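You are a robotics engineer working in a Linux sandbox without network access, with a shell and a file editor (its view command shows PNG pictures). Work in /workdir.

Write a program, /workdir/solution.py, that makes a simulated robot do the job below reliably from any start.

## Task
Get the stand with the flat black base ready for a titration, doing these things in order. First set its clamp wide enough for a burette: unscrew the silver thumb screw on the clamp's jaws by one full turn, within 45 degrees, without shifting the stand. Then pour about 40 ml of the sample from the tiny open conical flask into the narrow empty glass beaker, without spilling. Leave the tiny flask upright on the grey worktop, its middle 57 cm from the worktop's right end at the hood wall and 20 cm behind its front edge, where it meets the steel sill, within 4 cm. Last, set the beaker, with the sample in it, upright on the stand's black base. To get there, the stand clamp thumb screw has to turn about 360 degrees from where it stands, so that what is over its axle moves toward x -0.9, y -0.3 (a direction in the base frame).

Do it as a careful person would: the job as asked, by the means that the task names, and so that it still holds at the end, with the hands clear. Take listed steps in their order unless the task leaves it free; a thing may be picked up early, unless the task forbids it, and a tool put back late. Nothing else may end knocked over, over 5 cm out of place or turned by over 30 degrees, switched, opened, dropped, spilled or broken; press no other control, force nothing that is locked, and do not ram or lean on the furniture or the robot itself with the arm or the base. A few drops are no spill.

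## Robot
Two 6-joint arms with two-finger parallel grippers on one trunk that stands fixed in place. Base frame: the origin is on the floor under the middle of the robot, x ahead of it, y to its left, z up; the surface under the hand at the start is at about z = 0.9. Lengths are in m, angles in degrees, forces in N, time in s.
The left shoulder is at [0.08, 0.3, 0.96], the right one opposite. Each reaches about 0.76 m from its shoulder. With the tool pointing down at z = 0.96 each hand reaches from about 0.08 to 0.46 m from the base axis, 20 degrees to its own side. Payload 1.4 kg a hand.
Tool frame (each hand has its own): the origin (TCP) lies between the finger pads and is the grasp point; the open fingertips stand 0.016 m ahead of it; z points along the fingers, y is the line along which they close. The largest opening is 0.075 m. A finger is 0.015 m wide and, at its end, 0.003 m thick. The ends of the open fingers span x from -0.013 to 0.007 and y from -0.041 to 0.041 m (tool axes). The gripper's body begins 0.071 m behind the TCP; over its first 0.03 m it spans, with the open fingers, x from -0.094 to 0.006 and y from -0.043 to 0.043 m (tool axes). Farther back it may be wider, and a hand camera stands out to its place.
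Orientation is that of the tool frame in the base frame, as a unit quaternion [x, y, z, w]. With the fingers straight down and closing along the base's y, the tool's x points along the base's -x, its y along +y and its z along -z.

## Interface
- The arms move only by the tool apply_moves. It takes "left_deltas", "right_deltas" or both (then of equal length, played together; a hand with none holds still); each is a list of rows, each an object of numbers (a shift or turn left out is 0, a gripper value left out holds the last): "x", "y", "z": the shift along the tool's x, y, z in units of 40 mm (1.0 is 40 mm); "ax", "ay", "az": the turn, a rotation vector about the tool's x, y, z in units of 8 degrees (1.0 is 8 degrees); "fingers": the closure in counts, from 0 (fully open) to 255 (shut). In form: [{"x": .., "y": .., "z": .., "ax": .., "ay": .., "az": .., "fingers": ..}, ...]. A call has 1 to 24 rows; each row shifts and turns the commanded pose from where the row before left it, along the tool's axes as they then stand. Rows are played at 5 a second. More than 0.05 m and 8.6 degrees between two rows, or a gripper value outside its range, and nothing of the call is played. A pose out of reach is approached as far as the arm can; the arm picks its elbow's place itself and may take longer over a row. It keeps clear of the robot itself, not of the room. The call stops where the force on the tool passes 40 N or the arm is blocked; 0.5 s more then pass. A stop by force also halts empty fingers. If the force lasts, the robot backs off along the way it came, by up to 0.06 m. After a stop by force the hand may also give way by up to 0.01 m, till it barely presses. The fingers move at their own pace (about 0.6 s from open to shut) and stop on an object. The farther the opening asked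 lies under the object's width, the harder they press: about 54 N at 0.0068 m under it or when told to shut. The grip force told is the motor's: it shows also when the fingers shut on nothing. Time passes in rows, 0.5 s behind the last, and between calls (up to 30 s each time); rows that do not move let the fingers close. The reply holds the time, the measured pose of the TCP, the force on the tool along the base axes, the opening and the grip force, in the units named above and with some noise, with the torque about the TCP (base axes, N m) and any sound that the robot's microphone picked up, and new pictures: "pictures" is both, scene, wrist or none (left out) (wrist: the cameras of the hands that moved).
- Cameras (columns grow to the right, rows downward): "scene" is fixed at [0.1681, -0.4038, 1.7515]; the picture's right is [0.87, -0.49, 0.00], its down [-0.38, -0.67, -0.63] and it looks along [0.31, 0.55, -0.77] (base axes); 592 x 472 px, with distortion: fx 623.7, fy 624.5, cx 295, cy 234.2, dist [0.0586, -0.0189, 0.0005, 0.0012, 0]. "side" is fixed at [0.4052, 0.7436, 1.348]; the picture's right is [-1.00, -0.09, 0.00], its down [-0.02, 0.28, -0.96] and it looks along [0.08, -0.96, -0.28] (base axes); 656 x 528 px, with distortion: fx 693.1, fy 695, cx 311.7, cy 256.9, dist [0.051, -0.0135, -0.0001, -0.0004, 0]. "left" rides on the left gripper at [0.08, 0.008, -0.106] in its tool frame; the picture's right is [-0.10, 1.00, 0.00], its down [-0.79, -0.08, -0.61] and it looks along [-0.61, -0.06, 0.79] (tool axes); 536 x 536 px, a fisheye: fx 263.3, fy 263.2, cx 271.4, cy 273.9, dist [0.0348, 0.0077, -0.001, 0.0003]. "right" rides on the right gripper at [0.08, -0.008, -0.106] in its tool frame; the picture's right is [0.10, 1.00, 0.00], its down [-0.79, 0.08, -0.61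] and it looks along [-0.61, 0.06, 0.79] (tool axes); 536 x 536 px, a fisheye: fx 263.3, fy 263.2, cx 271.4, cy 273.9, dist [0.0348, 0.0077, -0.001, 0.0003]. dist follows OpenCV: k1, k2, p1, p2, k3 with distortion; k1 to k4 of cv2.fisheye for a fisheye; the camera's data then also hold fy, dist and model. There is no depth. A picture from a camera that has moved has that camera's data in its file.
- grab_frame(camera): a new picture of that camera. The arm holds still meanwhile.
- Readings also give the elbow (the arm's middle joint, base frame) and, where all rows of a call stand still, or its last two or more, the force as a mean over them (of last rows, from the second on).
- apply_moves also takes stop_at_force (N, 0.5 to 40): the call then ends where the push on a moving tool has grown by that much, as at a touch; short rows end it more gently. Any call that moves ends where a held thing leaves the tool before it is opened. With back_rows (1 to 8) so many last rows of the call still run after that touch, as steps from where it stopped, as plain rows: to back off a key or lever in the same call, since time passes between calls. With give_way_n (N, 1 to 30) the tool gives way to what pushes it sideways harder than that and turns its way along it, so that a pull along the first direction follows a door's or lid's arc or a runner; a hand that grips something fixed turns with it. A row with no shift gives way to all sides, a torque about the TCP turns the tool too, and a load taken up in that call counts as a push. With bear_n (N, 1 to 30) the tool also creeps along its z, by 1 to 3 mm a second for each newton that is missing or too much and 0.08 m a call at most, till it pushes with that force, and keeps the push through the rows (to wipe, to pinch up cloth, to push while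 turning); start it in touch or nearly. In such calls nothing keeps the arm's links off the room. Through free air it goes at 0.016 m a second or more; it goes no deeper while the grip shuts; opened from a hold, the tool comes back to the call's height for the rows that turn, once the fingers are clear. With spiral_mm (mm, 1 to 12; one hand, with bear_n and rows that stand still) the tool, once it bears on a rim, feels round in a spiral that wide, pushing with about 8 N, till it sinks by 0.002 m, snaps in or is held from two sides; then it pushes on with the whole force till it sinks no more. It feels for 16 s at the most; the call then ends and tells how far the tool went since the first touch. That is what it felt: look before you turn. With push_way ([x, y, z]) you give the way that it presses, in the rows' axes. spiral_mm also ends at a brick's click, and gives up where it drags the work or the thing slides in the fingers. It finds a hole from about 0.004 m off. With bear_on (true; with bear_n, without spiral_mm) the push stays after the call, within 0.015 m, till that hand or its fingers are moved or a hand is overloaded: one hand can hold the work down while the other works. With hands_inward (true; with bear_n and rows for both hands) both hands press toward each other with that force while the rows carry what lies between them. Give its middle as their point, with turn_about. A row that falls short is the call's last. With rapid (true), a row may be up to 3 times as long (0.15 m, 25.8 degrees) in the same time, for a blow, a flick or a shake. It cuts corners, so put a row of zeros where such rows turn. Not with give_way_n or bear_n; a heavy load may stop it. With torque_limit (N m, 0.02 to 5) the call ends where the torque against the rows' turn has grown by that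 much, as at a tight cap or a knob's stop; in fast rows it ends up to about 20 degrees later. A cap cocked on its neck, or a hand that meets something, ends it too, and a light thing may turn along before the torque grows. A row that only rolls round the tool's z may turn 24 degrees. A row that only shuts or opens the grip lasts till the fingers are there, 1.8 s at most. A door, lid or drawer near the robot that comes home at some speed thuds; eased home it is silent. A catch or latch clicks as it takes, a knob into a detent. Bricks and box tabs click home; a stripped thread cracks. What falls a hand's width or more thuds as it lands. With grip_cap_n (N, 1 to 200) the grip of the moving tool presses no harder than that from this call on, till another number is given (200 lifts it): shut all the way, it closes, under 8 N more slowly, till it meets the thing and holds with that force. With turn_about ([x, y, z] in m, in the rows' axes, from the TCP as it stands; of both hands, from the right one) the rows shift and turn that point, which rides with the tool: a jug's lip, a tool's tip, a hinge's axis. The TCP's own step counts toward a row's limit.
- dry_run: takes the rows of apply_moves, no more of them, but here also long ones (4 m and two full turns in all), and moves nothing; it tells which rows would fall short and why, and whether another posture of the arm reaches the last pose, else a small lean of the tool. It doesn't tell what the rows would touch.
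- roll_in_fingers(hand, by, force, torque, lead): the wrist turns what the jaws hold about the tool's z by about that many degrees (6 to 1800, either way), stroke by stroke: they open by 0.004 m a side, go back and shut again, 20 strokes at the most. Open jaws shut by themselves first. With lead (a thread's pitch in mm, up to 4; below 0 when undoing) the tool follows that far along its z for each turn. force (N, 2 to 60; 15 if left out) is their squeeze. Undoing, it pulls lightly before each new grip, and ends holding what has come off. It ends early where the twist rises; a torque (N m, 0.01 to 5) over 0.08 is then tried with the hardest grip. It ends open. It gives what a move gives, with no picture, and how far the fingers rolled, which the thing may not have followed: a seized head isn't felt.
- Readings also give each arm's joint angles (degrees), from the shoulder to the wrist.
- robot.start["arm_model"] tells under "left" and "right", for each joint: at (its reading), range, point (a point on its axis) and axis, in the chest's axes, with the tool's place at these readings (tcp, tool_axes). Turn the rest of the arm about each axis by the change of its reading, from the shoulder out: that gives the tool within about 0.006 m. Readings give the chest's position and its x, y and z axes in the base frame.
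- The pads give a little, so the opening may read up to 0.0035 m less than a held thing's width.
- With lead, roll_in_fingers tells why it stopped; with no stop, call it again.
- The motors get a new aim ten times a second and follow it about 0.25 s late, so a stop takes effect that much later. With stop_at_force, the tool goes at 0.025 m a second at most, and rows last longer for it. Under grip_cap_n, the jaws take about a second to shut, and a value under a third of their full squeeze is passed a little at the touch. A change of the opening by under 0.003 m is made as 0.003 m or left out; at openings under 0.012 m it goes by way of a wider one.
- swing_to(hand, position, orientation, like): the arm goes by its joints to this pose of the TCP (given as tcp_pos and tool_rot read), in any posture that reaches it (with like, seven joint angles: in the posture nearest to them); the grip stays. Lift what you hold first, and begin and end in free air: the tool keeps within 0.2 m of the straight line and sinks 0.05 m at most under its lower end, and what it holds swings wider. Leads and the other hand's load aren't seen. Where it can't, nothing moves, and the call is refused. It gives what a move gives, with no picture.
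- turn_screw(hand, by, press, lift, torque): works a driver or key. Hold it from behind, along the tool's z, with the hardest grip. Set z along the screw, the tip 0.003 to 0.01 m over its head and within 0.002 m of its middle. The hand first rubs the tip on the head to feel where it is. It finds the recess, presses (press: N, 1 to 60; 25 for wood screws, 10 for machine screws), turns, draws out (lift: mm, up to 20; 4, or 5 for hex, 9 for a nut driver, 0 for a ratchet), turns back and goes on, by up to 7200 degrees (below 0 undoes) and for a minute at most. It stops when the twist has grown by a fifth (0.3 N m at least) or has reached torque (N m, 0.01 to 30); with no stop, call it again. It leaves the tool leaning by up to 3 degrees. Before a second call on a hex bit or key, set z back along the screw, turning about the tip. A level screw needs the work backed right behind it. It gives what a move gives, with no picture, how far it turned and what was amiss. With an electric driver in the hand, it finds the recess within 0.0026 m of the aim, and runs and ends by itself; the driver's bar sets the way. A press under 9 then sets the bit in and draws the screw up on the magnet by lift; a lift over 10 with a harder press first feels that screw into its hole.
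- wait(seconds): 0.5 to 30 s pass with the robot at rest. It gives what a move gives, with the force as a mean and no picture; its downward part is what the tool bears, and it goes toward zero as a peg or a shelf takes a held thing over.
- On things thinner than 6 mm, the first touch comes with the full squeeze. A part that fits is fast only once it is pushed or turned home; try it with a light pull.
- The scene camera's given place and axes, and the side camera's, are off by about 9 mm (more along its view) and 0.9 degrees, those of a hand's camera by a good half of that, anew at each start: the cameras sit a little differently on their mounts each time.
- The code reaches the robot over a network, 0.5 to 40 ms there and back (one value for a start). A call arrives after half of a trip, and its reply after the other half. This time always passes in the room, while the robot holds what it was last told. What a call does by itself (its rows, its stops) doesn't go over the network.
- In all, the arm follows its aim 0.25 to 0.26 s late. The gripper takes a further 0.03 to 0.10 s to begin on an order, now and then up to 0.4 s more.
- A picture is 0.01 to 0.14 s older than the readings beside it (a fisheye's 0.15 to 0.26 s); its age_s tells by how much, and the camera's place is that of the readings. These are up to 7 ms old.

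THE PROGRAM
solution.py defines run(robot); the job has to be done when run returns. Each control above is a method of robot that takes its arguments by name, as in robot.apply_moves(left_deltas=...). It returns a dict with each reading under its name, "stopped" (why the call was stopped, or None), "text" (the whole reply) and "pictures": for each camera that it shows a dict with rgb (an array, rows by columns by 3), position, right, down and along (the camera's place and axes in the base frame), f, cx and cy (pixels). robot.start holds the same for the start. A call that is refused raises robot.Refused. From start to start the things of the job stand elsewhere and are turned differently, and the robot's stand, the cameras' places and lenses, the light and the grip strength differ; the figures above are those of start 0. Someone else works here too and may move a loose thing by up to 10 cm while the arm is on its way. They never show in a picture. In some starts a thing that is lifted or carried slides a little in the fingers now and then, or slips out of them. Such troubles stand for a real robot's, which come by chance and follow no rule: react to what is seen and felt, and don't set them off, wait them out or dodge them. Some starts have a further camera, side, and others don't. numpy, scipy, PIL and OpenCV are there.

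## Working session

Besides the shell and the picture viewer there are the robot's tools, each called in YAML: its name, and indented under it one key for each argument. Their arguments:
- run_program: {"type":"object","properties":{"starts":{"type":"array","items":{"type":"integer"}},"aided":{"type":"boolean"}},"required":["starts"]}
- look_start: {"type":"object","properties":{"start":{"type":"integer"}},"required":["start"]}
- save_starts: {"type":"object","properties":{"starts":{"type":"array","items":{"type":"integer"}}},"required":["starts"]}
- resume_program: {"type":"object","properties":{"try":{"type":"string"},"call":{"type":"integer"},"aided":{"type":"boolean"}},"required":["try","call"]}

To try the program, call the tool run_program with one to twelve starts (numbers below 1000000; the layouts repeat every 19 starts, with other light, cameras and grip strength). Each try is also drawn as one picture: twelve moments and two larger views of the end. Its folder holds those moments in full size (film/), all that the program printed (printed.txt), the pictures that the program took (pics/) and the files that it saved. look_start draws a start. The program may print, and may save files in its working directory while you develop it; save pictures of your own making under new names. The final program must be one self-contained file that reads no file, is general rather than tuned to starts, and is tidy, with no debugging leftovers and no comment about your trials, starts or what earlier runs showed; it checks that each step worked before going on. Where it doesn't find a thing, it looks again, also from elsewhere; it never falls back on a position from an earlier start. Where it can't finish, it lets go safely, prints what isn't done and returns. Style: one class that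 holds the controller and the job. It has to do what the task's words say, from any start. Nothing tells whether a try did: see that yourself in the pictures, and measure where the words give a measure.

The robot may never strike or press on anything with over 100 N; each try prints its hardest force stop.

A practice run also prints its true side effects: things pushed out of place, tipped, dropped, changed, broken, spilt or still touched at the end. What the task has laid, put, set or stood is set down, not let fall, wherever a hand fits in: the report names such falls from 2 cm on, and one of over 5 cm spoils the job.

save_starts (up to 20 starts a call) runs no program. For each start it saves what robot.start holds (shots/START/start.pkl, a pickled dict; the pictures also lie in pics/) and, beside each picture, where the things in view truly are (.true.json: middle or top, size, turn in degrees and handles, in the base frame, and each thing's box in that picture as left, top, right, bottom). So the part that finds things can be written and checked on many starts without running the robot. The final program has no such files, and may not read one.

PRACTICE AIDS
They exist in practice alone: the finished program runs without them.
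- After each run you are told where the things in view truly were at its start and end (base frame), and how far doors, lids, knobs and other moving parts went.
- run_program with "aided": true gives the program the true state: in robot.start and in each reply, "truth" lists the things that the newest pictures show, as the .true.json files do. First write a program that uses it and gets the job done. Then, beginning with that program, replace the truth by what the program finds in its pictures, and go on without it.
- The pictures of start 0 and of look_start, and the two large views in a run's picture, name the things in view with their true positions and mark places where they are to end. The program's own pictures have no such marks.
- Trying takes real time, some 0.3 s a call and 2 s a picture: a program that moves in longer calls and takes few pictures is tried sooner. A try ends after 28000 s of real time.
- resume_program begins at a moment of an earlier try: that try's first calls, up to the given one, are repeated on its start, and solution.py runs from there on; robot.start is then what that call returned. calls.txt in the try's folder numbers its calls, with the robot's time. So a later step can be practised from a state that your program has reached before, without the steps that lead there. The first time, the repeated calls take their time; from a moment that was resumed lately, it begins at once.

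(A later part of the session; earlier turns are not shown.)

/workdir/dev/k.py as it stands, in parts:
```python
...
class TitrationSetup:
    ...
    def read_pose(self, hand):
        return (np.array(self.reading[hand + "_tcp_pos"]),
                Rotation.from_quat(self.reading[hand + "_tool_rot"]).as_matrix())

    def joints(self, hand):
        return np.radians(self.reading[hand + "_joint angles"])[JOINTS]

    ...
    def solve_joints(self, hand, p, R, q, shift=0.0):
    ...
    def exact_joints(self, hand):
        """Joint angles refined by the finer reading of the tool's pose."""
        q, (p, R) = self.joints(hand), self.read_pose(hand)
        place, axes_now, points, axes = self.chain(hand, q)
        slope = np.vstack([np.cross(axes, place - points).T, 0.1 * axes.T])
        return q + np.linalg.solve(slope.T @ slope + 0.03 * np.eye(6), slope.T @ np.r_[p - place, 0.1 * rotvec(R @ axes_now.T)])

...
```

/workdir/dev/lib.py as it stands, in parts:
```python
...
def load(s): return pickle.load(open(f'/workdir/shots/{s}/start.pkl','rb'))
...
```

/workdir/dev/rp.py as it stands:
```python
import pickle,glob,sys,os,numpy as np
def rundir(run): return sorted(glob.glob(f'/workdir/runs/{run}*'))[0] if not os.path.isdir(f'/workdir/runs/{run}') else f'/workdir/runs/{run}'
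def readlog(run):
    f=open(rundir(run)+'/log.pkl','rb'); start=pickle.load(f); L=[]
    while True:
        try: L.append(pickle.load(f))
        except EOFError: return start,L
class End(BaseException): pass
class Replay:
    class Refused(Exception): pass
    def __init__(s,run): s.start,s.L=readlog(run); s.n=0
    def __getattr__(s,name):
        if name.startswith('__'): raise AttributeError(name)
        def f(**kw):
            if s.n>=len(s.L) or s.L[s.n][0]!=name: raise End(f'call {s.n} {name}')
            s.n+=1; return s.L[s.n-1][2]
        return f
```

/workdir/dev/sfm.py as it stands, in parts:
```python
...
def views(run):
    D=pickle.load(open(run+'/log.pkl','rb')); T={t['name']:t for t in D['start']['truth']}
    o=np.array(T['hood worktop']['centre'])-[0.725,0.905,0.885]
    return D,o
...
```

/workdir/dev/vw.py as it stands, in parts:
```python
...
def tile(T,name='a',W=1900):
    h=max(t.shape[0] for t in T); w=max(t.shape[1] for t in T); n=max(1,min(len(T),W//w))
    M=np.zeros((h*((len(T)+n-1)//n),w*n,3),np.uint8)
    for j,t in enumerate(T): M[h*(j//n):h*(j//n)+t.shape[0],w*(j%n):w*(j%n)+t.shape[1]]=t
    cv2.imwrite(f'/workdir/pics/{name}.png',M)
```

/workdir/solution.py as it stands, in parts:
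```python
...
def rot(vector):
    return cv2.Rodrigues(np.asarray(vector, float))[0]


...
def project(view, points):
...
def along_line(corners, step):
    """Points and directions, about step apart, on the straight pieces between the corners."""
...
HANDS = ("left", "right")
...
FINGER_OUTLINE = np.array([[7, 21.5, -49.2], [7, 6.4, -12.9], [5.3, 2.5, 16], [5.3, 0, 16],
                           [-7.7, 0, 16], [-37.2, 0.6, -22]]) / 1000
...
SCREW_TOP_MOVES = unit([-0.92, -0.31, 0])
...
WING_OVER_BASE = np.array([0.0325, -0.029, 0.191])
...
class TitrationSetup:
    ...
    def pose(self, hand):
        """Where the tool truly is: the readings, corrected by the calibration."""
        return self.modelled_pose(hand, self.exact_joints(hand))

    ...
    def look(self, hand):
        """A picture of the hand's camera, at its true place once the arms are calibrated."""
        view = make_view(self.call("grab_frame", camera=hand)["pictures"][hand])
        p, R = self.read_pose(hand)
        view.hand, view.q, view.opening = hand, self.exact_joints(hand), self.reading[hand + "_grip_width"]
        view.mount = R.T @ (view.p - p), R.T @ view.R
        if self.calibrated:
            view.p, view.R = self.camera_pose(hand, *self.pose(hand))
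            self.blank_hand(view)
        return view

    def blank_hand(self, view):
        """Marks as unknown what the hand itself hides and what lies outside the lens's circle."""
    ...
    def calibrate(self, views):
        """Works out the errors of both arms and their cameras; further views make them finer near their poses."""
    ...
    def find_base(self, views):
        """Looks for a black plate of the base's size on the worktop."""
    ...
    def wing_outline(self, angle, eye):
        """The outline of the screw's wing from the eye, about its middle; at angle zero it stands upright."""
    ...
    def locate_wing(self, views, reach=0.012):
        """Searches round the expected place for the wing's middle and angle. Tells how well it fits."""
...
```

run_program:
  starts: [0,4,5,6]
  aided: true

```text
start 0: the program crashed; ended at 110 s after 60 calls; force stops 0; side effects: stand screw is still touched; picture: runs/008_start0/film.png
truly, at the start (base frame, m): stand clamp thumb screw middle [0.557, -0.092, 1.11], turned to 0.0 degrees (shut 0.0, open 720.0); tiny conical flask middle [0.46, 0.15, 0.953], turned -90.0 degrees; narrow beaker middle [0.447, 0.059, 0.941], turned -32.0 degrees; hood worktop middle [0.725, 0.905, 0.885], turned -90.0 degrees; retort stand base top [0.517, -0.087, 0.919], turned -90.0 degrees; heat knob middle [0.429, 0.335, 0.966], turned to 0.0 degrees (shut 0.0, open 270.0); spare hose middle [0.427, -0.26, 0.892]; pliers middle [0.471, -0.341, 0.907], turned 173.0 degrees; stir knob middle [0.429, 0.24, 0.966], turned to 90.0 degrees (shut 0.0, open 270.0); pliers handle middle [0.457, -0.368, 0.907], turned to -0.0 degrees (shut 0.0, open 24.0); funnel adaptor middle [0.58, -0.329, 1.059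], turned -90.0 degrees; filter flask middle [0.58, -0.321, 0.975], turned -90.0 degrees; funnel clamp middle [0.58, -0.366, 1.09], turned -90.0 degrees; white wipe middle [0.492, -0.436, 0.901], its own corners [[0.436, -0.409, 0.901], [0.439, -0.409, 0.902], [0.548, -0.412, 0.902], [0.545, -0.412, 0.901]], 55% lying open; filter funnel middle [0.58, -0.322, 1.167], turned -62.0 degrees; hotplate stirrer middle [0.513, 0.288, 1.15], turned -90.0 degrees
truly, at the end (base frame, m): stand clamp thumb screw middle [0.557, -0.092, 1.11], turned to 131.4 degrees (shut 0.0, open 720.0); tiny conical flask middle [0.46, 0.15, 0.953], turned -90.0 degrees; narrow beaker middle [0.447, 0.059, 0.941], turned -32.0 degrees; hood worktop middle [0.725, 0.905, 0.885], turned -90.0 degrees; retort stand base top [0.517, -0.087, 0.919], turned -90.0 degrees; stand clamp jaw middle [0.527, -0.074, 1.109], turned to 0.1 degrees (shut 0.0, open 55.0); retort stand middle [0.529, -0.065, 1.21], turned -90.0 degrees; funnel adaptor middle [0.58, -0.329, 1.059], turned -90.0 degrees; filter funnel middle [0.58, -0.322, 1.167], turned -62.0 degrees; heat knob middle [0.429, 0.335, 0.966], turned to 0.0 degrees (shut 0.0, open 270.0); stir knob middle [0.429, 0.24, 0.966], turned to 90.0 degrees (shut 0.0, open 270.0); funnel clamp middle [0.58, -0.366, 1.09], turned -90.0 degrees; empty rack middle [0.733, -0.133, 0.928], turned -93.0 degrees; filter flask middle [0.58, -0.321, 0.975], turned -90.0 degrees; bottle cap middle [0.778, -0.288, 1.06], turned -138.0 degrees; large flask middle [0.548, 0.29, 1.101], turned -104.0 degrees
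truly, parts that move: stand clamp thumb screw turns from 0 (shut) to 720 (open) degrees: 0 at the start, 0 to 131.4 on the way, 131.4 at the end; heat knob turns from 0 (shut) to 270 (open) degrees: 0 at the start, 0 to 0 on the way, 0 at the end; stir knob turns from 0 (shut) to 270 (open) degrees: 90 at the start, 90 to 90 on the way, 90 at the end; pliers handle turns from 0 (shut) to 24 (open) degrees: -0 at the start, -0 to -0 on the way, -0 at the end; cold water valve turns from 0 (shut) to 180 (open) degrees: 180 at the start, 180 to 180 on the way, 180 at the end; air valve turns from 0 (shut) to 180 (open) degrees: -0 at the start, -0 to -0 on the way, -0 at the end; stand clamp jaw turns from 0 (shut) to 55 (open) degrees: 0.1 at the start, 0.1 to 0.1 on the way, 0.1 at the end; hotplate power switch turns from -11 (shut) to 11 (open) degrees: 11 at the start, 11 to 11 on the way, 11 at the end
Traceback (most recent call last):
  File "solution.py", line 659, in run
    j.unscrew_clamp()
    ~~~~~~~~~~~~~~~^^
  File "solution.py", line 617, in unscrew_clamp
    expected = angle + self.work_screw(angle, goal - angle)
                       ~~~~~~~~~~~~~~~^^^^^^^^^^^^^^^^^^^^^
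  File "solution.py", line 598, in work_screw
    self.follow("right", [self.stroke_pose(start + share * sweep) for share in eased(sweep / 14)], free=False)
    ~~~~~~~~~~~^^^^^^^^^^^^^^^^^^^^^^^^^^^^^^^^^^^^^^^^^^^^^^^^^^^^^^^^^^^^^^^^^^^^^^^^^^^^^^^^^^^^^^^^^^^^^^^
  File "solution.py", line 273, in follow
    raise Trouble(f"the {hand} arm was stopped on its way")
<run_path>.Trouble: the right arm was stopped on its way

start 4: the program crashed; ended at 103 s after 59 calls; force stops 0; side effects: stand screw is still touched; picture: runs/008_start4/film.png
truly, at the start (base frame, m): stand clamp thumb screw middle [0.557, -0.192, 1.11], turned to 0.0 degrees (shut 0.0, open 720.0); tiny conical flask middle [0.481, 0.051, 0.953], turned -65.0 degrees; narrow beaker middle [0.474, -0.044, 0.941], turned -76.0 degrees; hood worktop middle [0.725, 0.805, 0.885], turned -90.0 degrees; retort stand base top [0.517, -0.187, 0.919], turned -90.0 degrees; heat knob middle [0.429, 0.235, 0.966], turned to 0.0 degrees (shut 0.0, open 270.0); pump plug middle [0.291, -0.605, 0.985], turned -117.0 degrees; cold water valve middle [0.28, -0.601, 1.135], turned to 180.0 degrees (shut 0.0, open 180.0); stir knob middle [0.429, 0.14, 0.966], turned to 90.0 degrees (shut 0.0, open 270.0); air valve middle [0.28, -0.601, 1.209], turned to -0.0 degrees (shut 0.0, open 180.0); pliers handle middle [0.457, -0.468, 0.907], turned to -0.0 degrees (shut 0.0, open 24.0); spare hose middle [0.427, -0.36, 0.892]; hotplate stirrer middle [0.513, 0.188, 1.15], turned -90.0 degrees; pliers middle [0.471, -0.441, 0.907], turned 173.0 degrees; large flask middle [0.548, 0.19, 1.101], turned -104.0 degrees; nitrogen valve middle [0.28, -0.601, 1.279], turned to -0.0 degrees (shut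 0.0, open 180.0)
truly, at the end (base frame, m): stand clamp thumb screw middle [0.557, -0.192, 1.11], turned to 76.9 degrees (shut 0.0, open 720.0); tiny conical flask middle [0.481, 0.051, 0.953], turned -65.0 degrees; narrow beaker middle [0.474, -0.044, 0.941], turned -76.0 degrees; hood worktop middle [0.725, 0.805, 0.885], turned -90.0 degrees; retort stand base top [0.517, -0.187, 0.919], turned -90.0 degrees; stand clamp jaw middle [0.527, -0.174, 1.109], turned to 0.1 degrees (shut 0.0, open 55.0); retort stand middle [0.529, -0.165, 1.21], turned -90.0 degrees; funnel adaptor middle [0.58, -0.429, 1.059], turned -90.0 degrees; filter cake middle [0.58, -0.422, 1.146], turned -47.0 degrees; filter funnel middle [0.58, -0.422, 1.167], turned -62.0 degrees; heat knob middle [0.429, 0.235, 0.966], turned to 0.0 degrees (shut 0.0, open 270.0); funnel clamp middle [0.58, -0.466, 1.09], turned -90.0 degrees; empty rack middle [0.733, -0.233, 0.928], turned -93.0 degrees; filter flask middle [0.58, -0.421, 0.975], turned -90.0 degrees; stir knob middle [0.429, 0.14, 0.966], turned to 90.0 degrees (shut 0.0, open 270.0); bottle cap middle [0.778, -0.388, 1.06], turned -138.0 degrees
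truly, parts that move: stand clamp thumb screw turns from 0 (shut) to 720 (open) degrees: 0 at the start, 0 to 76.9 on the way, 76.9 at the end; heat knob turns from 0 (shut) to 270 (open) degrees: 0 at the start, 0 to 0 on the way, 0 at the end; cold water valve turns from 0 (shut) to 180 (open) degrees: 180 at the start, 180 to 180 on the way, 180 at the end; stir knob turns from 0 (shut) to 270 (open) degrees: 90 at the start, 90 to 90 on the way, 90 at the end; air valve turns from 0 (shut) to 180 (open) degrees: -0 at the start, -0 to -0 on the way, -0 at the end; pliers handle turns from 0 (shut) to 24 (open) degrees: -0 at the start, -0 to -0 on the way, -0 at the end; nitrogen valve turns from 0 (shut) to 180 (open) degrees: -0 at the start, -0 to -0 on the way, -0 at the end; hotplate power switch turns from -11 (shut) to 11 (open) degrees: 11 at the start, 11 to 11 on the way, 11 at the end
Traceback (most recent call last):
  File "solution.py", line 659, in run
    j.unscrew_clamp()
    ~~~~~~~~~~~~~~~^^
  File "solution.py", line 617, in unscrew_clamp
    expected = angle + self.work_screw(angle, goal - angle)
                       ~~~~~~~~~~~~~~~^^^^^^^^^^^^^^^^^^^^^
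  File "solution.py", line 598, in work_screw
    self.follow("right", [self.stroke_pose(start + share * sweep) for share in eased(sweep / 14)], free=False)
    ~~~~~~~~~~~^^^^^^^^^^^^^^^^^^^^^^^^^^^^^^^^^^^^^^^^^^^^^^^^^^^^^^^^^^^^^^^^^^^^^^^^^^^^^^^^^^^^^^^^^^^^^^^
  File "solution.py", line 273, in follow
    raise Trouble(f"the {hand} arm was stopped on its way")
<run_path>.Trouble: the right arm was stopped on its way

start 5: the program crashed; ended at 105 s after 58 calls; force stops 0; side effects: stand screw is still touched; picture: runs/008_start5/film.png
truly, at the start (base frame, m): stand clamp thumb screw middle [0.607, -0.042, 1.11], turned to 0.0 degrees (shut 0.0, open 720.0); tiny conical flask middle [0.51, 0.2, 0.953], turned -90.0 degrees; narrow beaker middle [0.498, 0.118, 0.941], turned 173.0 degrees; hood worktop middle [0.775, 0.955, 0.885], turned -90.0 degrees; retort stand base top [0.567, -0.037, 0.919], turned -90.0 degrees; stir knob middle [0.479, 0.29, 0.966], turned to 90.0 degrees (shut 0.0, open 270.0); pump plug middle [0.341, -0.455, 0.985], turned -117.0 degrees; spare hose middle [0.477, -0.21, 0.892]; pliers handle middle [0.507, -0.318, 0.907], turned to -0.0 degrees (shut 0.0, open 24.0); heat knob middle [0.479, 0.385, 0.966], turned to 0.0 degrees (shut 0.0, open 270.0); pliers middle [0.521, -0.291, 0.907], turned 173.0 degrees; white wipe middle [0.542, -0.386, 0.901], its own corners [[0.486, -0.359, 0.901], [0.489, -0.359, 0.902], [0.598, -0.362, 0.902], [0.595, -0.362, 0.901]], 55% lying open; hotplate stirrer middle [0.563, 0.338, 1.15], turned -90.0 degrees; cold water valve middle [0.33, -0.451, 1.135], turned to 180.0 degrees (shut 0.0, open 180.0); vacuum hose middle [0.366, -0.531, 0.706]; filter flask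 middle [0.63, -0.271, 0.975], turned -90.0 degrees
truly, at the end (base frame, m): stand clamp thumb screw middle [0.607, -0.042, 1.11], turned to 67.7 degrees (shut 0.0, open 720.0); tiny conical flask middle [0.51, 0.2, 0.953], turned -90.0 degrees; narrow beaker middle [0.498, 0.118, 0.941], turned 173.0 degrees; hood worktop middle [0.775, 0.955, 0.885], turned -90.0 degrees; retort stand base top [0.567, -0.037, 0.919], turned -90.0 degrees; stand clamp jaw middle [0.577, -0.024, 1.109], turned to 0.1 degrees (shut 0.0, open 55.0); retort stand middle [0.579, -0.015, 1.21], turned -90.0 degrees; funnel adaptor middle [0.63, -0.279, 1.059], turned -90.0 degrees; filter funnel middle [0.63, -0.272, 1.167], turned -62.0 degrees; funnel clamp middle [0.63, -0.316, 1.09], turned -90.0 degrees; empty rack middle [0.783, -0.083, 0.928], turned -93.0 degrees; stir knob middle [0.479, 0.29, 0.966], turned to 90.0 degrees (shut 0.0, open 270.0); filter flask middle [0.63, -0.271, 0.975], turned -90.0 degrees; heat knob middle [0.479, 0.385, 0.966], turned to 0.0 degrees (shut 0.0, open 270.0); bottle cap middle [0.828, -0.238, 1.06], turned -138.0 degrees; spare hose middle [0.477, -0.21, 0.892]
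truly, parts that move: stand clamp thumb screw turns from 0 (shut) to 720 (open) degrees: 0 at the start, 0 to 67.7 on the way, 67.7 at the end; stir knob turns from 0 (shut) to 270 (open) degrees: 90 at the start, 90 to 90 on the way, 90 at the end; pliers handle turns from 0 (shut) to 24 (open) degrees: -0 at the start, -0 to -0 on the way, -0 at the end; heat knob turns from 0 (shut) to 270 (open) degrees: 0 at the start, 0 to 0 on the way, 0 at the end; cold water valve turns from 0 (shut) to 180 (open) degrees: 180 at the start, 180 to 180 on the way, 180 at the end; air valve turns from 0 (shut) to 180 (open) degrees: -0 at the start, -0 to -0 on the way, -0 at the end; nitrogen valve turns from 0 (shut) to 180 (open) degrees: -0 at the start, -0 to -0 on the way, -0 at the end; stand clamp jaw turns from 0 (shut) to 55 (open) degrees: 0.1 at the start, 0.1 to 0.1 on the way, 0.1 at the end
Traceback (most recent call last):
  File "solution.py", line 659, in run
    j.unscrew_clamp()
    ~~~~~~~~~~~~~~~^^
  File "solution.py", line 617, in unscrew_clamp
    expected = angle + self.work_screw(angle, goal - angle)
                       ~~~~~~~~~~~~~~~^^^^^^^^^^^^^^^^^^^^^
  File "solution.py", line 598, in work_screw
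    self.follow("right", [self.stroke_pose(start + share * sweep) for share in eased(sweep / 14)], free=False)
    ~~~~~~~~~~~^^^^^^^^^^^^^^^^^^^^^^^^^^^^^^^^^^^^^^^^^^^^^^^^^^^^^^^^^^^^^^^^^^^^^^^^^^^^^^^^^^^^^^^^^^^^^^^
  File "solution.py", line 273, in follow
    raise Trouble(f"the {hand} arm was stopped on its way")
<run_path>.Trouble: the right arm was stopped on its way

start 6: the program crashed; ended at 228 s after 148 calls; force stops 0; side effects: stand screw is still touched; picture: runs/008_start6/film.png
truly, at the start (base frame, m): tiny conical flask middle [0.578, 0.11, 0.953], turned -3.0 degrees; narrow beaker middle [0.491, 0.031, 0.941], turned -20.0 degrees; hood worktop middle [0.775, 0.855, 0.885], turned -90.0 degrees; retort stand base top [0.567, -0.137, 0.919], turned -90.0 degrees; spare hose middle [0.477, -0.312, 0.892]; heat knob middle [0.479, 0.285, 0.966], turned to 0.0 degrees (shut 0.0, open 270.0); stir knob middle [0.479, 0.19, 0.966], turned to 90.0 degrees (shut 0.0, open 270.0); pliers middle [0.521, -0.391, 0.907], turned 173.0 degrees; pliers handle middle [0.507, -0.418, 0.907], turned to -0.0 degrees (shut 0.0, open 24.0); hotplate stirrer middle [0.563, 0.238, 1.15], turned -90.0 degrees; hotplate power switch middle [0.549, 0.158, 0.929], turned to 11.0 degrees (shut -11.0, open 11.0); white wipe middle [0.542, -0.486, 0.901], its own corners [[0.486, -0.459, 0.901], [0.489, -0.459, 0.902], [0.598, -0.462, 0.902], [0.595, -0.462, 0.901]], 55% lying open; filter flask middle [0.63, -0.371, 0.975], turned -90.0 degrees; retort stand middle [0.579, -0.115, 1.21], turned -90.0 degrees; large flask middle [0.598, 0.24, 1.101], turned -104.0 degrees; cold water valve middle [0.33, -0.551, 1.135], turned to 180.0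 degrees (shut 0.0, open 180.0)
truly, at the end (base frame, m): stand clamp thumb screw middle [0.608, -0.142, 1.11], turned to 98.0 degrees (shut 0.0, open 720.0); tiny conical flask middle [0.578, 0.11, 0.953], turned -3.0 degrees; narrow beaker middle [0.491, 0.031, 0.941], turned -20.0 degrees; hood worktop middle [0.775, 0.855, 0.885], turned -90.0 degrees; retort stand base top [0.568, -0.137, 0.919], turned -89.0 degrees; stand clamp jaw middle [0.578, -0.125, 1.109], turned to 0.1 degrees (shut 0.0, open 55.0); retort stand middle [0.58, -0.115, 1.21], turned -89.0 degrees; funnel adaptor middle [0.63, -0.379, 1.059], turned -90.0 degrees; filter funnel middle [0.63, -0.372, 1.167], turned -62.0 degrees; funnel clamp middle [0.63, -0.416, 1.09], turned -90.0 degrees; empty rack middle [0.783, -0.183, 0.928], turned -93.0 degrees; heat knob middle [0.479, 0.285, 0.966], turned to 0.0 degrees (shut 0.0, open 270.0); filter flask middle [0.63, -0.371, 0.975], turned -90.0 degrees; bottle cap middle [0.828, -0.338, 1.06], turned -138.0 degrees; stir knob middle [0.479, 0.19, 0.966], turned to 90.0 degrees (shut 0.0, open 270.0); spare hose middle [0.477, -0.312, 0.892]
truly, parts that move: heat knob turns from 0 (shut) to 270 (open) degrees: 0 at the start, 0 to 0 on the way, 0 at the end; stir knob turns from 0 (shut) to 270 (open) degrees: 90 at the start, 90 to 90 on the way, 90 at the end; pliers handle turns from 0 (shut) to 24 (open) degrees: -0 at the start, -0 to -0 on the way, -0 at the end; hotplate power switch turns from -11 (shut) to 11 (open) degrees: 11 at the start, 11 to 11 on the way, 11 at the end; cold water valve turns from 0 (shut) to 180 (open) degrees: 180 at the start, 180 to 180 on the way, 180 at the end; air valve turns from 0 (shut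) to 180 (open) degrees: -0 at the start, -0 to -0 on the way, -0 at the end; nitrogen valve turns from 0 (shut) to 180 (open) degrees: -0 at the start, -0 to -0 on the way, -0 at the end; stand clamp jaw turns from 0 (shut) to 55 (open) degrees: 0.1 at the start, 0.1 to 0.1 on the way, 0.1 at the end
Traceback (most recent call last):
  File "solution.py", line 659, in run
    j.unscrew_clamp()
    ~~~~~~~~~~~~~~~^^
  File "solution.py", line 617, in unscrew_clamp
    expected = angle + self.work_screw(angle, goal - angle)
                       ~~~~~~~~~~~~~~~^^^^^^^^^^^^^^^^^^^^^
  File "solution.py", line 598, in work_screw
    self.follow("right", [self.stroke_pose(start + share * sweep) for share in eased(sweep / 14)], free=False)
    ~~~~~~~~~~~^^^^^^^^^^^^^^^^^^^^^^^^^^^^^^^^^^^^^^^^^^^^^^^^^^^^^^^^^^^^^^^^^^^^^^^^^^^^^^^^^^^^^^^^^^^^^^^
  File "solution.py", line 273, in follow
    raise Trouble(f"the {hand} arm was stopped on its way")
<run_path>.Trouble: the right arm was stopped on its way
```

```bash
cd /workdir/dev; export OMP_NUM_THREADS=1; for s in 0 4 5 6; do echo == $s; cut -c1-190 ../runs/008_start$s/dbg.txt | head -22; python3 -c "
import rp
s,L=rp.readlog('008_start$s'); print(L[-1][2]['stopped'],L[-1][2]['right_grip_width'],len(L[-1][1]['right_deltas']))"; done
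```

```text
== 0
base 1.2703882 [ 0.5177 -0.06    0.9135  0.0047] 0.9017057345382976
wing 0.6656975 0.6468628 [-0.001   0.      0.0005] 156
   ready 41 TRUE 0.0 159.0 [0.553, -0.08, 1.11] [0.32, -0.95, 0.0] 101.7 w 0.0295 0.1 err [0.7 0.9 0.7] [4.1, 0.0, 0.7] [ 0.1 -0.1 -0.1  0.3  0.1 -0.3]
   pinched 41 TRUE 1.1 160.1 [0.553, -0.08, 1.11] [0.32, -0.95, 0.0] 104.1 w 0.0188 6.4 err [-0.1 -1.8  0.4] [3.9, 0.1, 1.3] [ 0.1 -0.1 -0.1  0.3  0.1 -0.3]
stopped in row 24 (right hand): the held thing left the tool; the commanded pose is now the measured one 0.0036 24
== 4
base 1.1940916 [ 0.5237 -0.1771  0.9111 -0.027 ] 0.8922611212878494
wing 0.6367954 0.60901505 [0.    0.001 0.002] 156
   ready 41 TRUE 0.0 159.0 [0.553, -0.18, 1.11] [0.32, -0.95, 0.0] 97.7 w 0.0287 0.1 err [2.7 3.4 2.2] [-6.6, 1.6, -4.7] [ 0.1 -0.3 -0.  -0.4  0.1  0.1]
   pinched 41 TRUE 0.8 159.8 [0.553, -0.18, 1.11] [0.32, -0.95, 0.0] 100.3 w 0.0189 10.4 err [ 2.6 -1.3  1.8] [0.4, -0.9, 0.6] [ 0.1 -0.3 -0.  -0.4  0.1  0.1]
stopped in row 9 (right hand): the held thing left the tool; the commanded pose is now the measured one 0.0035 24
== 5
base 1.23327 [ 0.5727 -0.0085  0.9148  0.0129] 0.9020916627846348
wing 0.5582528 0.5294764 [ 0.0025  0.0015 -0.001 ] 156
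   ready 41 TRUE 0.0 159.0 [0.603, -0.03, 1.11] [0.32, -0.95, 0.0] 100.0 w 0.0286 0.1 err [-0.6  0.2  0.3] [-6.2, -1.2, -4.0] [ 0.2  0.3 -0.9  0.5  0.3 -0.1]
   pinched 41 TRUE 0.1 159.1 [0.603, -0.03, 1.11] [0.32, -0.95, 0.0] 102.5 w 0.0189 12.9 err [-1.6 -1.7 -1.1] [-5.2, -1.5, -0.5] [ 0.2  0.3 -0.9  0.5  0.3 -0.1]
stopped in row 5 (right hand): the held thing left the tool; the commanded pose is now the measured one 0.0035 24
== 6
base 1.2104989 [ 0.5732 -0.1146  0.9085 -0.0025] 0.897587382112612
wing 0.64704686 0.6149707 [-0.0005 -0.001   0.002 ] 156
   ready 41 TRUE 0.3 159.3 [0.603, -0.13, 1.11] [0.32, -0.95, 0.0] 102.5 w 0.0289 0.1 err [4.  2.3 3. ] [4.0, -1.0, 2.1] [ 0.1 -0.5  0.   0.   0.3  0.1]
   pinched 41 TRUE None 159 None None 105.7 w 0.0 10.0 err [8.6 3.6 2.1] [0.4, 0.4, 0.6] [ 0.1 -0.5  0.   0.   0.3  0.1]
   turned 117 TRUE None 159 None None 112.8 w 0.0 10.0 err [ 4.2  0.8 -1.6] [-1.1, -1.1, 1.3] [ 0.1 -0.5  0.   0.   0.3  0.1]
wing 0.6945442 0.6935442 [ 0.001 -0.002  0.001] 168
ANGLE 156.0 168.0 turned 12.0 5.0
   ready 41 TRUE 5.0 164.0 [0.603, -0.13, 1.11] [0.32, -0.95, 0.0] 125.2 w 0.0289 0.0 err [-0.8  0.4 -0.5] [0.2, -1.4, 1.2] [ 0.  -0.1  0.1  0.1  0.2 -0.2]
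   pinched 41 TRUE None 159 None None 128.4 w 0.0 8.8 err [ 4.9  2.9 -0.7] [1.0, -0.9, 1.1] [ 0.  -0.1  0.1  0.1  0.2 -0.2]
   turned 117 TRUE 2.2 161.2 [0.603, -0.13, 1.11] [0.33, -0.95, 0.0] 135.5 w 0.0 9.2 err [ 1.4  2.8 -0.8] [-3.0, -0.4, 2.2] [ 0.  -0.1  0.1  0.1  0.2 -0.2]
wing 0.73909855 0.72800267 [-0.0005  0.001  -0.0005] 162
ANGLE 168.0 162.0 turned 6.0 3.3
   ready 41 TRUE 3.3 162.3 [0.603, -0.13, 1.11] [0.33, -0.95, 0.0] 148.1 w 0.0289 0.1 err [ 0.6  0.5 -0.7] [-5.0, 0.4, -2.3] [ 0.1 -0.5  1.1 -0.8  0.3  0.2]
   pinched 41 TRUE None 159 None None 151.6 w 0.0 27.0 err [7.8 4.3 0.1] [-1.5, -0.6, -1.0] [ 0.1 -0.5  1.1 -0.8  0.3  0.2]
   turned 117 TRUE 10.6 169.6 [0.604, -0.13, 1.11] [0.33, -0.94, 0.0] 158.6 w 0.0 26.3 err [ 0.5  4.1 -3.3] [-2.2, -0.6, 1.8] [ 0.1 -0.5  1.1 -0.8  0.3  0.2]
wing 0.71623176 0.7152318 [ 0.001 -0.002  0.   ] 168
ANGLE 162.0 168.0 turned 12.0 10.6
   ready 41 TRUE 10.6 169.6 [0.604, -0.13, 1.11] [0.33, -0.94, 0.0] 170.7 w 0.0289 0.1 err [-0.1  1.2  0.5] [-1.5, -0.2, 1.2] [-0.1  0.2 -0.5  0.8  0.  -0.7]
   pinched 41 TRUE None 159 None None 176.1 w 0.0 5.3 err [6.1 3.5 1.4] [0.8, -0.2, 0.9] [-0.1  0.2 -0.5  0.8  0.  -0.7]
   turned 117 TRUE 9.7 168.7 [0.604, -0.13, 1.11] [0.33, -0.94, 0.0] 183.1 w 0.0 5.1 err [1.4 3.6 0. ] [-3.1, 0.2, 0.6] [-0.1  0.2 -0.5  0.8  0.  -0.7]
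wing 0.75370955 0.7476659 [0.     0.002  0.0005] 0
ANGLE 168.0 180.0 turned 24.0 18.5
stopped in row 14 (right hand): the held thing left the tool; the commanded pose is now the measured one 0.0027 24
```

```bash
cd /workdir/dev; export OMP_NUM_THREADS=1; cat > ld.py <<'E'
# replay a run through the present solution.py, with hooks
import sys,time,os,pickle; sys.path.insert(0,'/workdir')
from solution import *
import solution as S, rp
from vw import tile
S.say=print
def loadrun(run,groups=(16,6),fresh=False):
    """calibrated job; groups = numbers of consecutive hand views that go into calibrate (None entries skip one)"""
    r=rp.Replay(run); j=TitrationSetup(r); cache=rp.rundir(run)+'/calib%s.pkl'%'_'.join(map(str,groups))
    def nxt():
        while r.n<len(r.L) and not(r.L[r.n][0]=='grab_frame' and r.L[r.n][1]['camera'] in HANDS): j.reading.update(r.L[r.n][2]); r.n+=1
        return r.L[r.n][1]['camera'] if r.n<len(r.L) else None
    def look():
        h=nxt()
        if h is None: return None
        v=j.look(h); v.call=r.n; v.tool=j.pose(h); v.truth={t['name']:t for t in j.reading.get('truth') or []}; v.t=j.reading['t']; return v
    if os.path.exists(cache) and not fresh:
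        j.views=[look() for k in range(sum(groups))]
        A,P=pickle.load(open(cache,'rb')); j.calibrated=True
        for h in HANDS: j.arms[h].errors,j.arms[h].mount=A[h]
        for v,(p,R) in zip(j.views,P): v.p,v.R=p,R; j.blank_hand(v)
    else:
        for n in groups: j.calibrate([look() for k in range(n)])
        pickle.dump(({h:(a.errors,a.mount) for h,a in j.arms.items()},[(v.p,v.R) for v in j.views]),open(cache,'wb'))
    later=[]
    while (v:=look()): later.append(v)
    j.truth={t['name']:t for t in r.start.get('truth') or []}
    return j,later
def crop(v,P,scale,size=(310,300),pts=None,gain=1,label='',up=True):
    c=project(v,P); u=project(v,np.asarray(P)+0.001*Z)-c; ang=np.degrees(np.arctan2(u[0],-u[1])) if up else 0
    M=cv2.getRotationMatrix2D(tuple(map(float,c)),ang,scale); M[:,2]+=np.array(size)/2-c
    im=cv2.warpAffine(np.ascontiguousarray(v.rgb[...,::-1]),M,size,flags=cv2.INTER_CUBIC); im=(255*(im/255)**(1/gain)).astype(np.uint8)
    for k,Q in enumerate([] if pts is None else pts if isinstance(pts,list) else [pts]):
        for u in project(v,Q).reshape(-1,2): cv2.circle(im,tuple(np.round(M@[*u,1]).astype(int)),1,[(0,0,255),(0,255,0),(255,0,255)][k%3],-1)
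    cv2.putText(im,label,(3,14),0,0.45,(0,255,255),1)
    return im
def fingers(v):
    c=along_line(FINGER_OUTLINE+v.opening/2*Y,0.002)[0]; c=np.vstack([c,c*[1,-1,1]]); return v.tool[0]+c@v.tool[1].T
E
cat > t15.py <<'E'
from ld import *
ims=[]
for s in (6,4,0):
    j,L=loadrun(f'008_start{s}')
    b=j.base=j.find_base(j.views[:16]); j.axle=rot(b[3]*Z)@np.cross(Z,SCREW_TOP_MOVES); j.wing=b[:3]+rot(b[3]*Z)@WING_OVER_BASE
    a,_=j.locate_wing(j.views[16:],0.008); print(j.wing)
    ims+=[crop(v,j.wing,5,(235,260),[j.wing+j.wing_outline(a,v.p)[0]]+([fingers(v)] if k>5 else []),gain=1.3,label=str(v.call)) for k,v in enumerate(j.views[16:]+L[:2])]
tile(ims)
E
python3 t15.py
```

```text
base 1.2084618 [ 0.5728 -0.1134  0.9079 -0.0016] 0.8893445603390957
wing 0.6444937 0.6154463 [ 0.     -0.0015  0.0025] 156
[ 0.6053 -0.1439  1.1014]
base 1.1926417 [ 0.5247 -0.1756  0.9104 -0.0244] 0.8927691915760869
wing 0.6361378 0.6141478 [-0.001  -0.0015  0.003 ] 156
[ 0.5555 -0.2069  1.1044]
base 1.2694855 [ 0.5179 -0.0594  0.9135  0.0052] 0.8929990663633242
wing 0.66272986 0.6451438 [-0.001 -0.001  0.001] 156
[ 0.5495 -0.0892  1.1055]
```

View /workdir/pics/a.png

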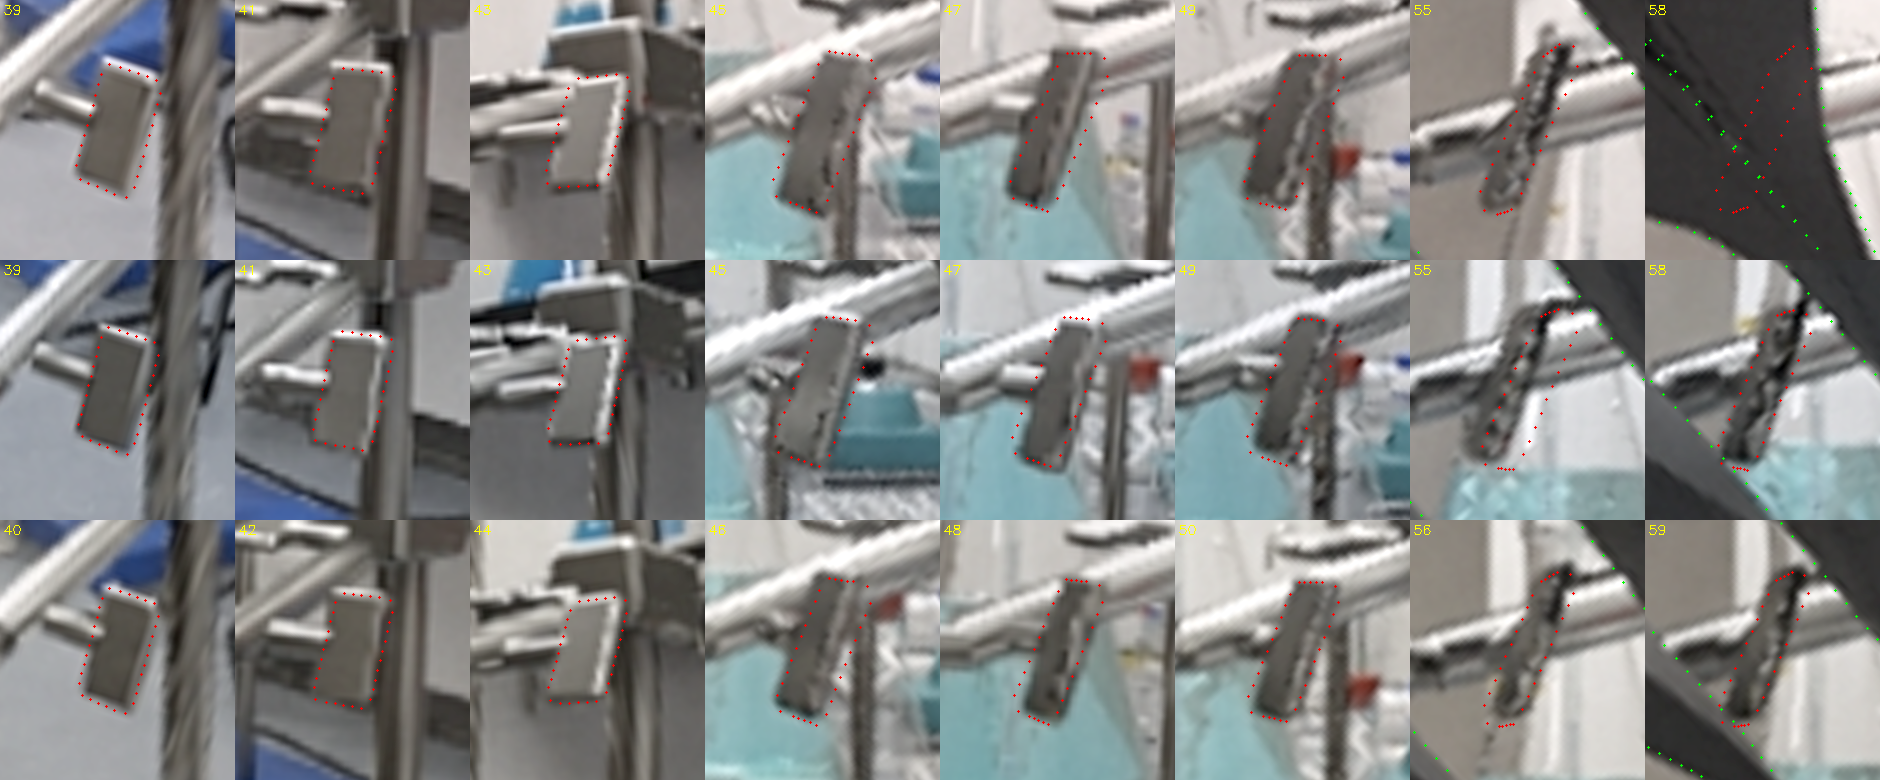

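```bash
cd /workdir/dev; export OMP_NUM_THREADS=1; cat > jr.py <<'E'
from ld import *
def joint_log(run):
    r=rp.Replay(run); j=TitrationSetup(r); out=[]; cq={h:j.exact_joints(h) for h in HANDS}
    for k,(n,kw,rep) in enumerate(r.L):
        for h in HANDS:
            rows=kw.get(h+'_deltas')
            if not rows: continue
            before=j.exact_joints(h); p,R=j.arms[h].command; C=[cq[h]]
            for w in rows:
                p=p+R@np.array([w.get(a,0) for a in'xyz'])*0.04; R=R@rot(np.radians(8)*np.array([w.get(a,0) for a in('ax','ay','az')]))
                try: C.append(j.solve_joints(h,p,R,C[-1]))
                except Trouble: C.append(C[-1])
            j.reading.update(rep); j.arms[h].command=j.read_pose(h) if rep['stopped'] else (p,R); now=j.exact_joints(h); cq[h]=now if rep['stopped'] else C[-1]
            out.append(Record(k=k+1,hand=h,C=np.array(C),before=before,now=now,raw=j.joints(h),t=rep['t'],stopped=rep['stopped'],grip=rep[h+'_grip_force']))
        j.reading.update(rep)
    return j,out
if __name__=='__main__':
  for s in (4,6):
    j,O=joint_log(f'008_start{s}')
    for o in O:
        if 48<=o.k<=56 or (s==6 and 69<=o.k<=75): print(o.k,len(o.C)-1,'dcmd',np.degrees(o.C[-1]-o.C[0]).round(2),'moved',np.degrees(o.now-o.before).round(2),'res',np.degrees(o.now-o.C[-1]).round(2))
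E
python3 jr.py
```

```text
48 10 dcmd [  2.52  15.97 -44.67  62.46   8.36   7.92] moved [  2.29  15.93 -45.39  63.21   8.11   7.4 ] res [-0.23 -0.21 -0.11  0.44 -0.36 -0.62]
50 1 dcmd [0. 0. 0. 0. 0. 0.] moved [ 0.02  0.01 -0.   -0.41  0.21  0.6 ] res [-0.21 -0.2  -0.11  0.03 -0.15 -0.03]
51 9 dcmd [ 2.6   4.21 -0.84 -8.83  1.5   4.43] moved [ 2.6   4.26 -0.99 -7.98  1.1   4.2 ] res [-0.22 -0.15 -0.27  0.88 -0.55 -0.26]
52 2 dcmd [ 0.01 -1.12  1.36  1.44  0.17 -0.68] moved [ 0.08 -0.18  1.08  0.28  0.41 -0.39] res [-0.15  0.79 -0.55 -0.28 -0.31  0.03]
53 2 dcmd [-0.28 -0.22 -1.49  0.07 -0.52  0.41] moved [-0.25 -0.18 -1.25  0.84 -0.12 -0.  ] res [-0.11  0.82 -0.31  0.49  0.09 -0.38]
54 2 dcmd [ 0.35  0.71  1.45 -1.62 -0.01  0.14] moved [ 0.24  0.07  1.65 -1.34  0.01  0.19] res [-0.23  0.18 -0.11  0.78  0.11 -0.33]
56 1 dcmd [0. 0. 0. 0. 0. 0.] moved [ 0.01  0.03 -0.26 -1.08  0.09  0.1 ] res [-0.22  0.21 -0.37 -0.3   0.2  -0.23]
48 10 dcmd [  1.63  16.89 -48.05  63.15   5.38  11.09] moved [  1.17  15.48 -48.1   63.78   4.63  10.5 ] res [-0.22 -0.48  0.41 -0.3  -0.37 -0.46]
50 1 dcmd [0. 0. 0. 0. 0. 0.] moved [ 0.07  0.57 -0.89  0.92  0.08 -0.02] res [-0.14  0.09 -0.48  0.61 -0.29 -0.47]
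51 9 dcmd [ 1.69  6.87 -5.76 -4.26  1.29  2.39] moved [ 1.65  6.89 -6.68 -3.57  1.2   2.43] res [-0.19  0.12 -1.41  1.3  -0.37 -0.44]
52 2 dcmd [ 0.03 -1.5   2.14 -0.28  0.07  0.09] moved [-0.   -0.31  2.76 -0.84  0.01  0.19] res [-0.23  1.31 -0.79  0.74 -0.43 -0.34]
53 2 dcmd [ 0.04 -0.16 -1.63  1.35  0.07 -0.08] moved [ 0.01 -0.38 -1.38  1.21  0.   -0.01] res [-0.25  1.09 -0.54  0.6  -0.5  -0.28]
54 2 dcmd [ 0.03  0.78  1.32 -1.71  0.06 -0.06] moved [ 0.05  0.06  1.89 -2.29 -0.02  0.  ] res [-0.22  0.37  0.03  0.02 -0.59 -0.22]
56 1 dcmd [0. 0. 0. 0. 0. 0.] moved [-0.12 -0.16  0.61 -0.31  1.01  0.4 ] res [-0.34  0.21  0.64 -0.29  0.42  0.18]
70 7 dcmd [ 0.93  5.08 -4.63 -2.35  0.66  1.24] moved [ 0.9   4.86 -4.29 -1.56  0.31  1.21] res [-0.24 -0.69  0.83  0.05 -0.68 -0.27]
71 2 dcmd [ 0.07  0.21 -0.2   1.44  0.25  0.09] moved [ 0.15  0.41 -0.74  0.95  0.56  0.4 ] res [-0.15 -0.49  0.29 -0.45 -0.37  0.05]
73 1 dcmd [0. 0. 0. 0. 0. 0.] moved [-0.14  0.46 -0.41  0.91  0.91 -0.02] res [-0.3  -0.02 -0.12  0.46  0.54  0.02]
```

```bash
cd /workdir/dev; export OMP_NUM_THREADS=1; cat > t16.py <<'E'
from ld import *
for run in ('008_start6','007','008_start4'):
    r=rp.Replay(run); j=TitrationSetup(r); D=[];Q=[];P=[]
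    for k,(n,kw,rep) in enumerate(r.L):
        j.reading.update(rep)
        if 'right_tcp_pos' not in rep: continue
        q=j.joints('right'); p,R=j.read_pose('right'); e=j.solve_joints('right',p,R,q); D.append(np.degrees(e-q)); Q.append(np.degrees(q)); P.append(p)
        if run=='008_start6' and (3<k<9 or 52<k<62): print(k+1,n,rep['t'],rep['right_joint angles'],p,rep['right_tool_rot'],D[-1].round(2))
    D=np.array(D); print(run,'idle',D[3:19].mean(0).round(2),D[3:19].std(0).round(2),'work',D[45:].mean(0).round(2),D[45:].std(0).round(2))
print(r.start['arm_model']['right'])
E
python3 t16.py
```

```text
5 apply_moves 9.7 [0.8, -15.1, 0.0, 94.5, 75.0, 90.3, 0.6] [ 0.3048 -0.2972  1.0835] [-0.001, 0.975, 0.0, 0.222] [-0.09 -0.05 -0.04  0.04 -0.01 -0.07]
7 apply_moves 12.5 [0.8, -15.1, 0.0, 94.5, 75.0, 90.3, 0.7] [ 0.3049 -0.2971  1.0837] [-0.001, 0.975, 0.0, 0.222] [-0.06 -0.01 -0.12  0.08 -0.   -0.14]
9 apply_moves 15.9 [0.8, -15.1, 0.0, 94.4, 75.0, 90.3, 0.7] [ 0.3052 -0.2968  1.0836] [-0.001, 0.975, 0.0, 0.222] [ 0.02  0.04 -0.03  0.04  0.03 -0.07]
54 apply_moves 102.5 [2.7, 36.1, 0.0, 49.3, 50.0, 33.6, -85.2] [ 0.6084 -0.1594  1.1062] [0.695, -0.462, -0.108, -0.54] [ 0.02 -0.03 -0.   -0.05 -0.01  0.01]
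56 apply_moves 104.7 [2.6, 35.9, 0.0, 49.9, 49.7, 34.6, -84.8] [ 0.6097 -0.1628  1.1028] [0.694, -0.471, -0.104, -0.536] [-0.    0.08 -0.12  0.03 -0.03 -0.02]
57 wait 105.7 [2.6, 35.9, 0.0, 49.9, 49.7, 34.6, -84.8] [ 0.6097 -0.1628  1.1028] [0.694, -0.471, -0.104, -0.536] [-0.    0.08 -0.12  0.03 -0.03 -0.02]
59 apply_moves 111.2 [1.6, 29.9, 0.0, 105.3, -59.9, 30.8, -104.3] [ 0.6098 -0.1636  1.1174] [-0.66, 0.009, -0.349, 0.665] [ 0.01 -0.13  0.03  0.32  0.09 -0.12]
60 apply_moves 112.8 [1.6, 31.5, 0.0, 105.3, -64.1, 31.0, -105.1] [ 0.6094 -0.1638  1.1166] [-0.651, -0.01, -0.37, 0.663] [ 0.02 -0.06  0.06  0.11  0.05 -0.1 ]
62 apply_moves 113.8 [1.4, 32.6, 0.0, 105.3, -65.2, 31.7, -104.9] [ 0.6133 -0.1672  1.1109] [-0.649, -0.004, -0.374, 0.662] [ 0.    0.01 -0.12  0.04  0.   -0.01]
008_start6 idle [-0.03  0.05 -0.06  0.06  0.01 -0.03] [0.04 0.07 0.05 0.06 0.05 0.04] work [-0.02  0.03 -0.1   0.08 -0.01 -0.02] [0.04 0.11 0.19 0.19 0.06 0.1 ]
007 idle [-0.01  0.02 -0.06 -0.    0.01  0.03] [0.05 0.04 0.06 0.05 0.08 0.06] work [-0.   -0.   -0.05  0.05 -0.01 -0.  ] [0.04 0.05 0.08 0.12 0.06 0.08]
008_start4 idle [-0.    0.03 -0.04  0.03  0.01 -0.02] [0.04 0.06 0.08 0.06 0.07 0.06] work [nan nan nan nan nan nan] [nan nan nan nan nan nan]
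{'at': [-36.21, 1.36, 0.0, 90.72, 87.65, 90.4, -35.99], 'range': [[-148.0, 173.0], [-88.0, 118.0], [0.0, 0.0], [2.0, 175.0], [-88.0, 88.0], [2.0, 178.0], [-118.0, 118.0]], 'point': [[0.06, -0.3, -0.0409], [0.0762, -0.3118, 0.0], [0.0762, -0.3118, 0.0], [0.0812, -0.3155, 0.2639], [0.2805, -0.4614, 0.315], [0.3127, -0.485, 0.2411], [0.2808, -0.4619, 0.2057]], 'axis': [[0.0, 0.0, 1.0], [0.5907, 0.8069, 0.0], [0.0, 0.0, 0.0], [0.5907, 0.8069, 0.0], [0.5907, 0.8069, 0.0], [-0.8069, 0.5907, -0.0045], [-0.0004, -0.0082, -1.0]], 'slides': [False, False, False, False, False, False, False], 'tcp': [0.2367, -0.4628, 0.0747], 'tool_axes': [[-1.0, 0.0038, 0.0004], [0.0038, 1.0, -0.0082], [-0.0004, -0.0082, -1.0]]}/workdir/dev/t16.py:9: RuntimeWarning: Mean of empty slice.
  D=np.array(D); print(run,'idle',D[3:19].mean(0).round(2),D[3:19].std(0).round(2),'work',D[45:].mean(0).round(2),D[45:].std(0).round(2))
numpy/_core/_methods.py:136: RuntimeWarning: invalid value encountered in divide
  ret = um.true_divide(
numpy/_core/_methods.py:222: RuntimeWarning: Degrees of freedom <= 0 for slice
  ret = _var(a, axis=axis, dtype=dtype, out=out, ddof=ddof,
numpy/_core/_methods.py:180: RuntimeWarning: invalid value encountered in divide
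  arrmean = um.true_divide(arrmean, div, out=arrmean,
numpy/_core/_methods.py:211: RuntimeWarning: invalid value encountered in divide
  ret = um.true_divide(
```

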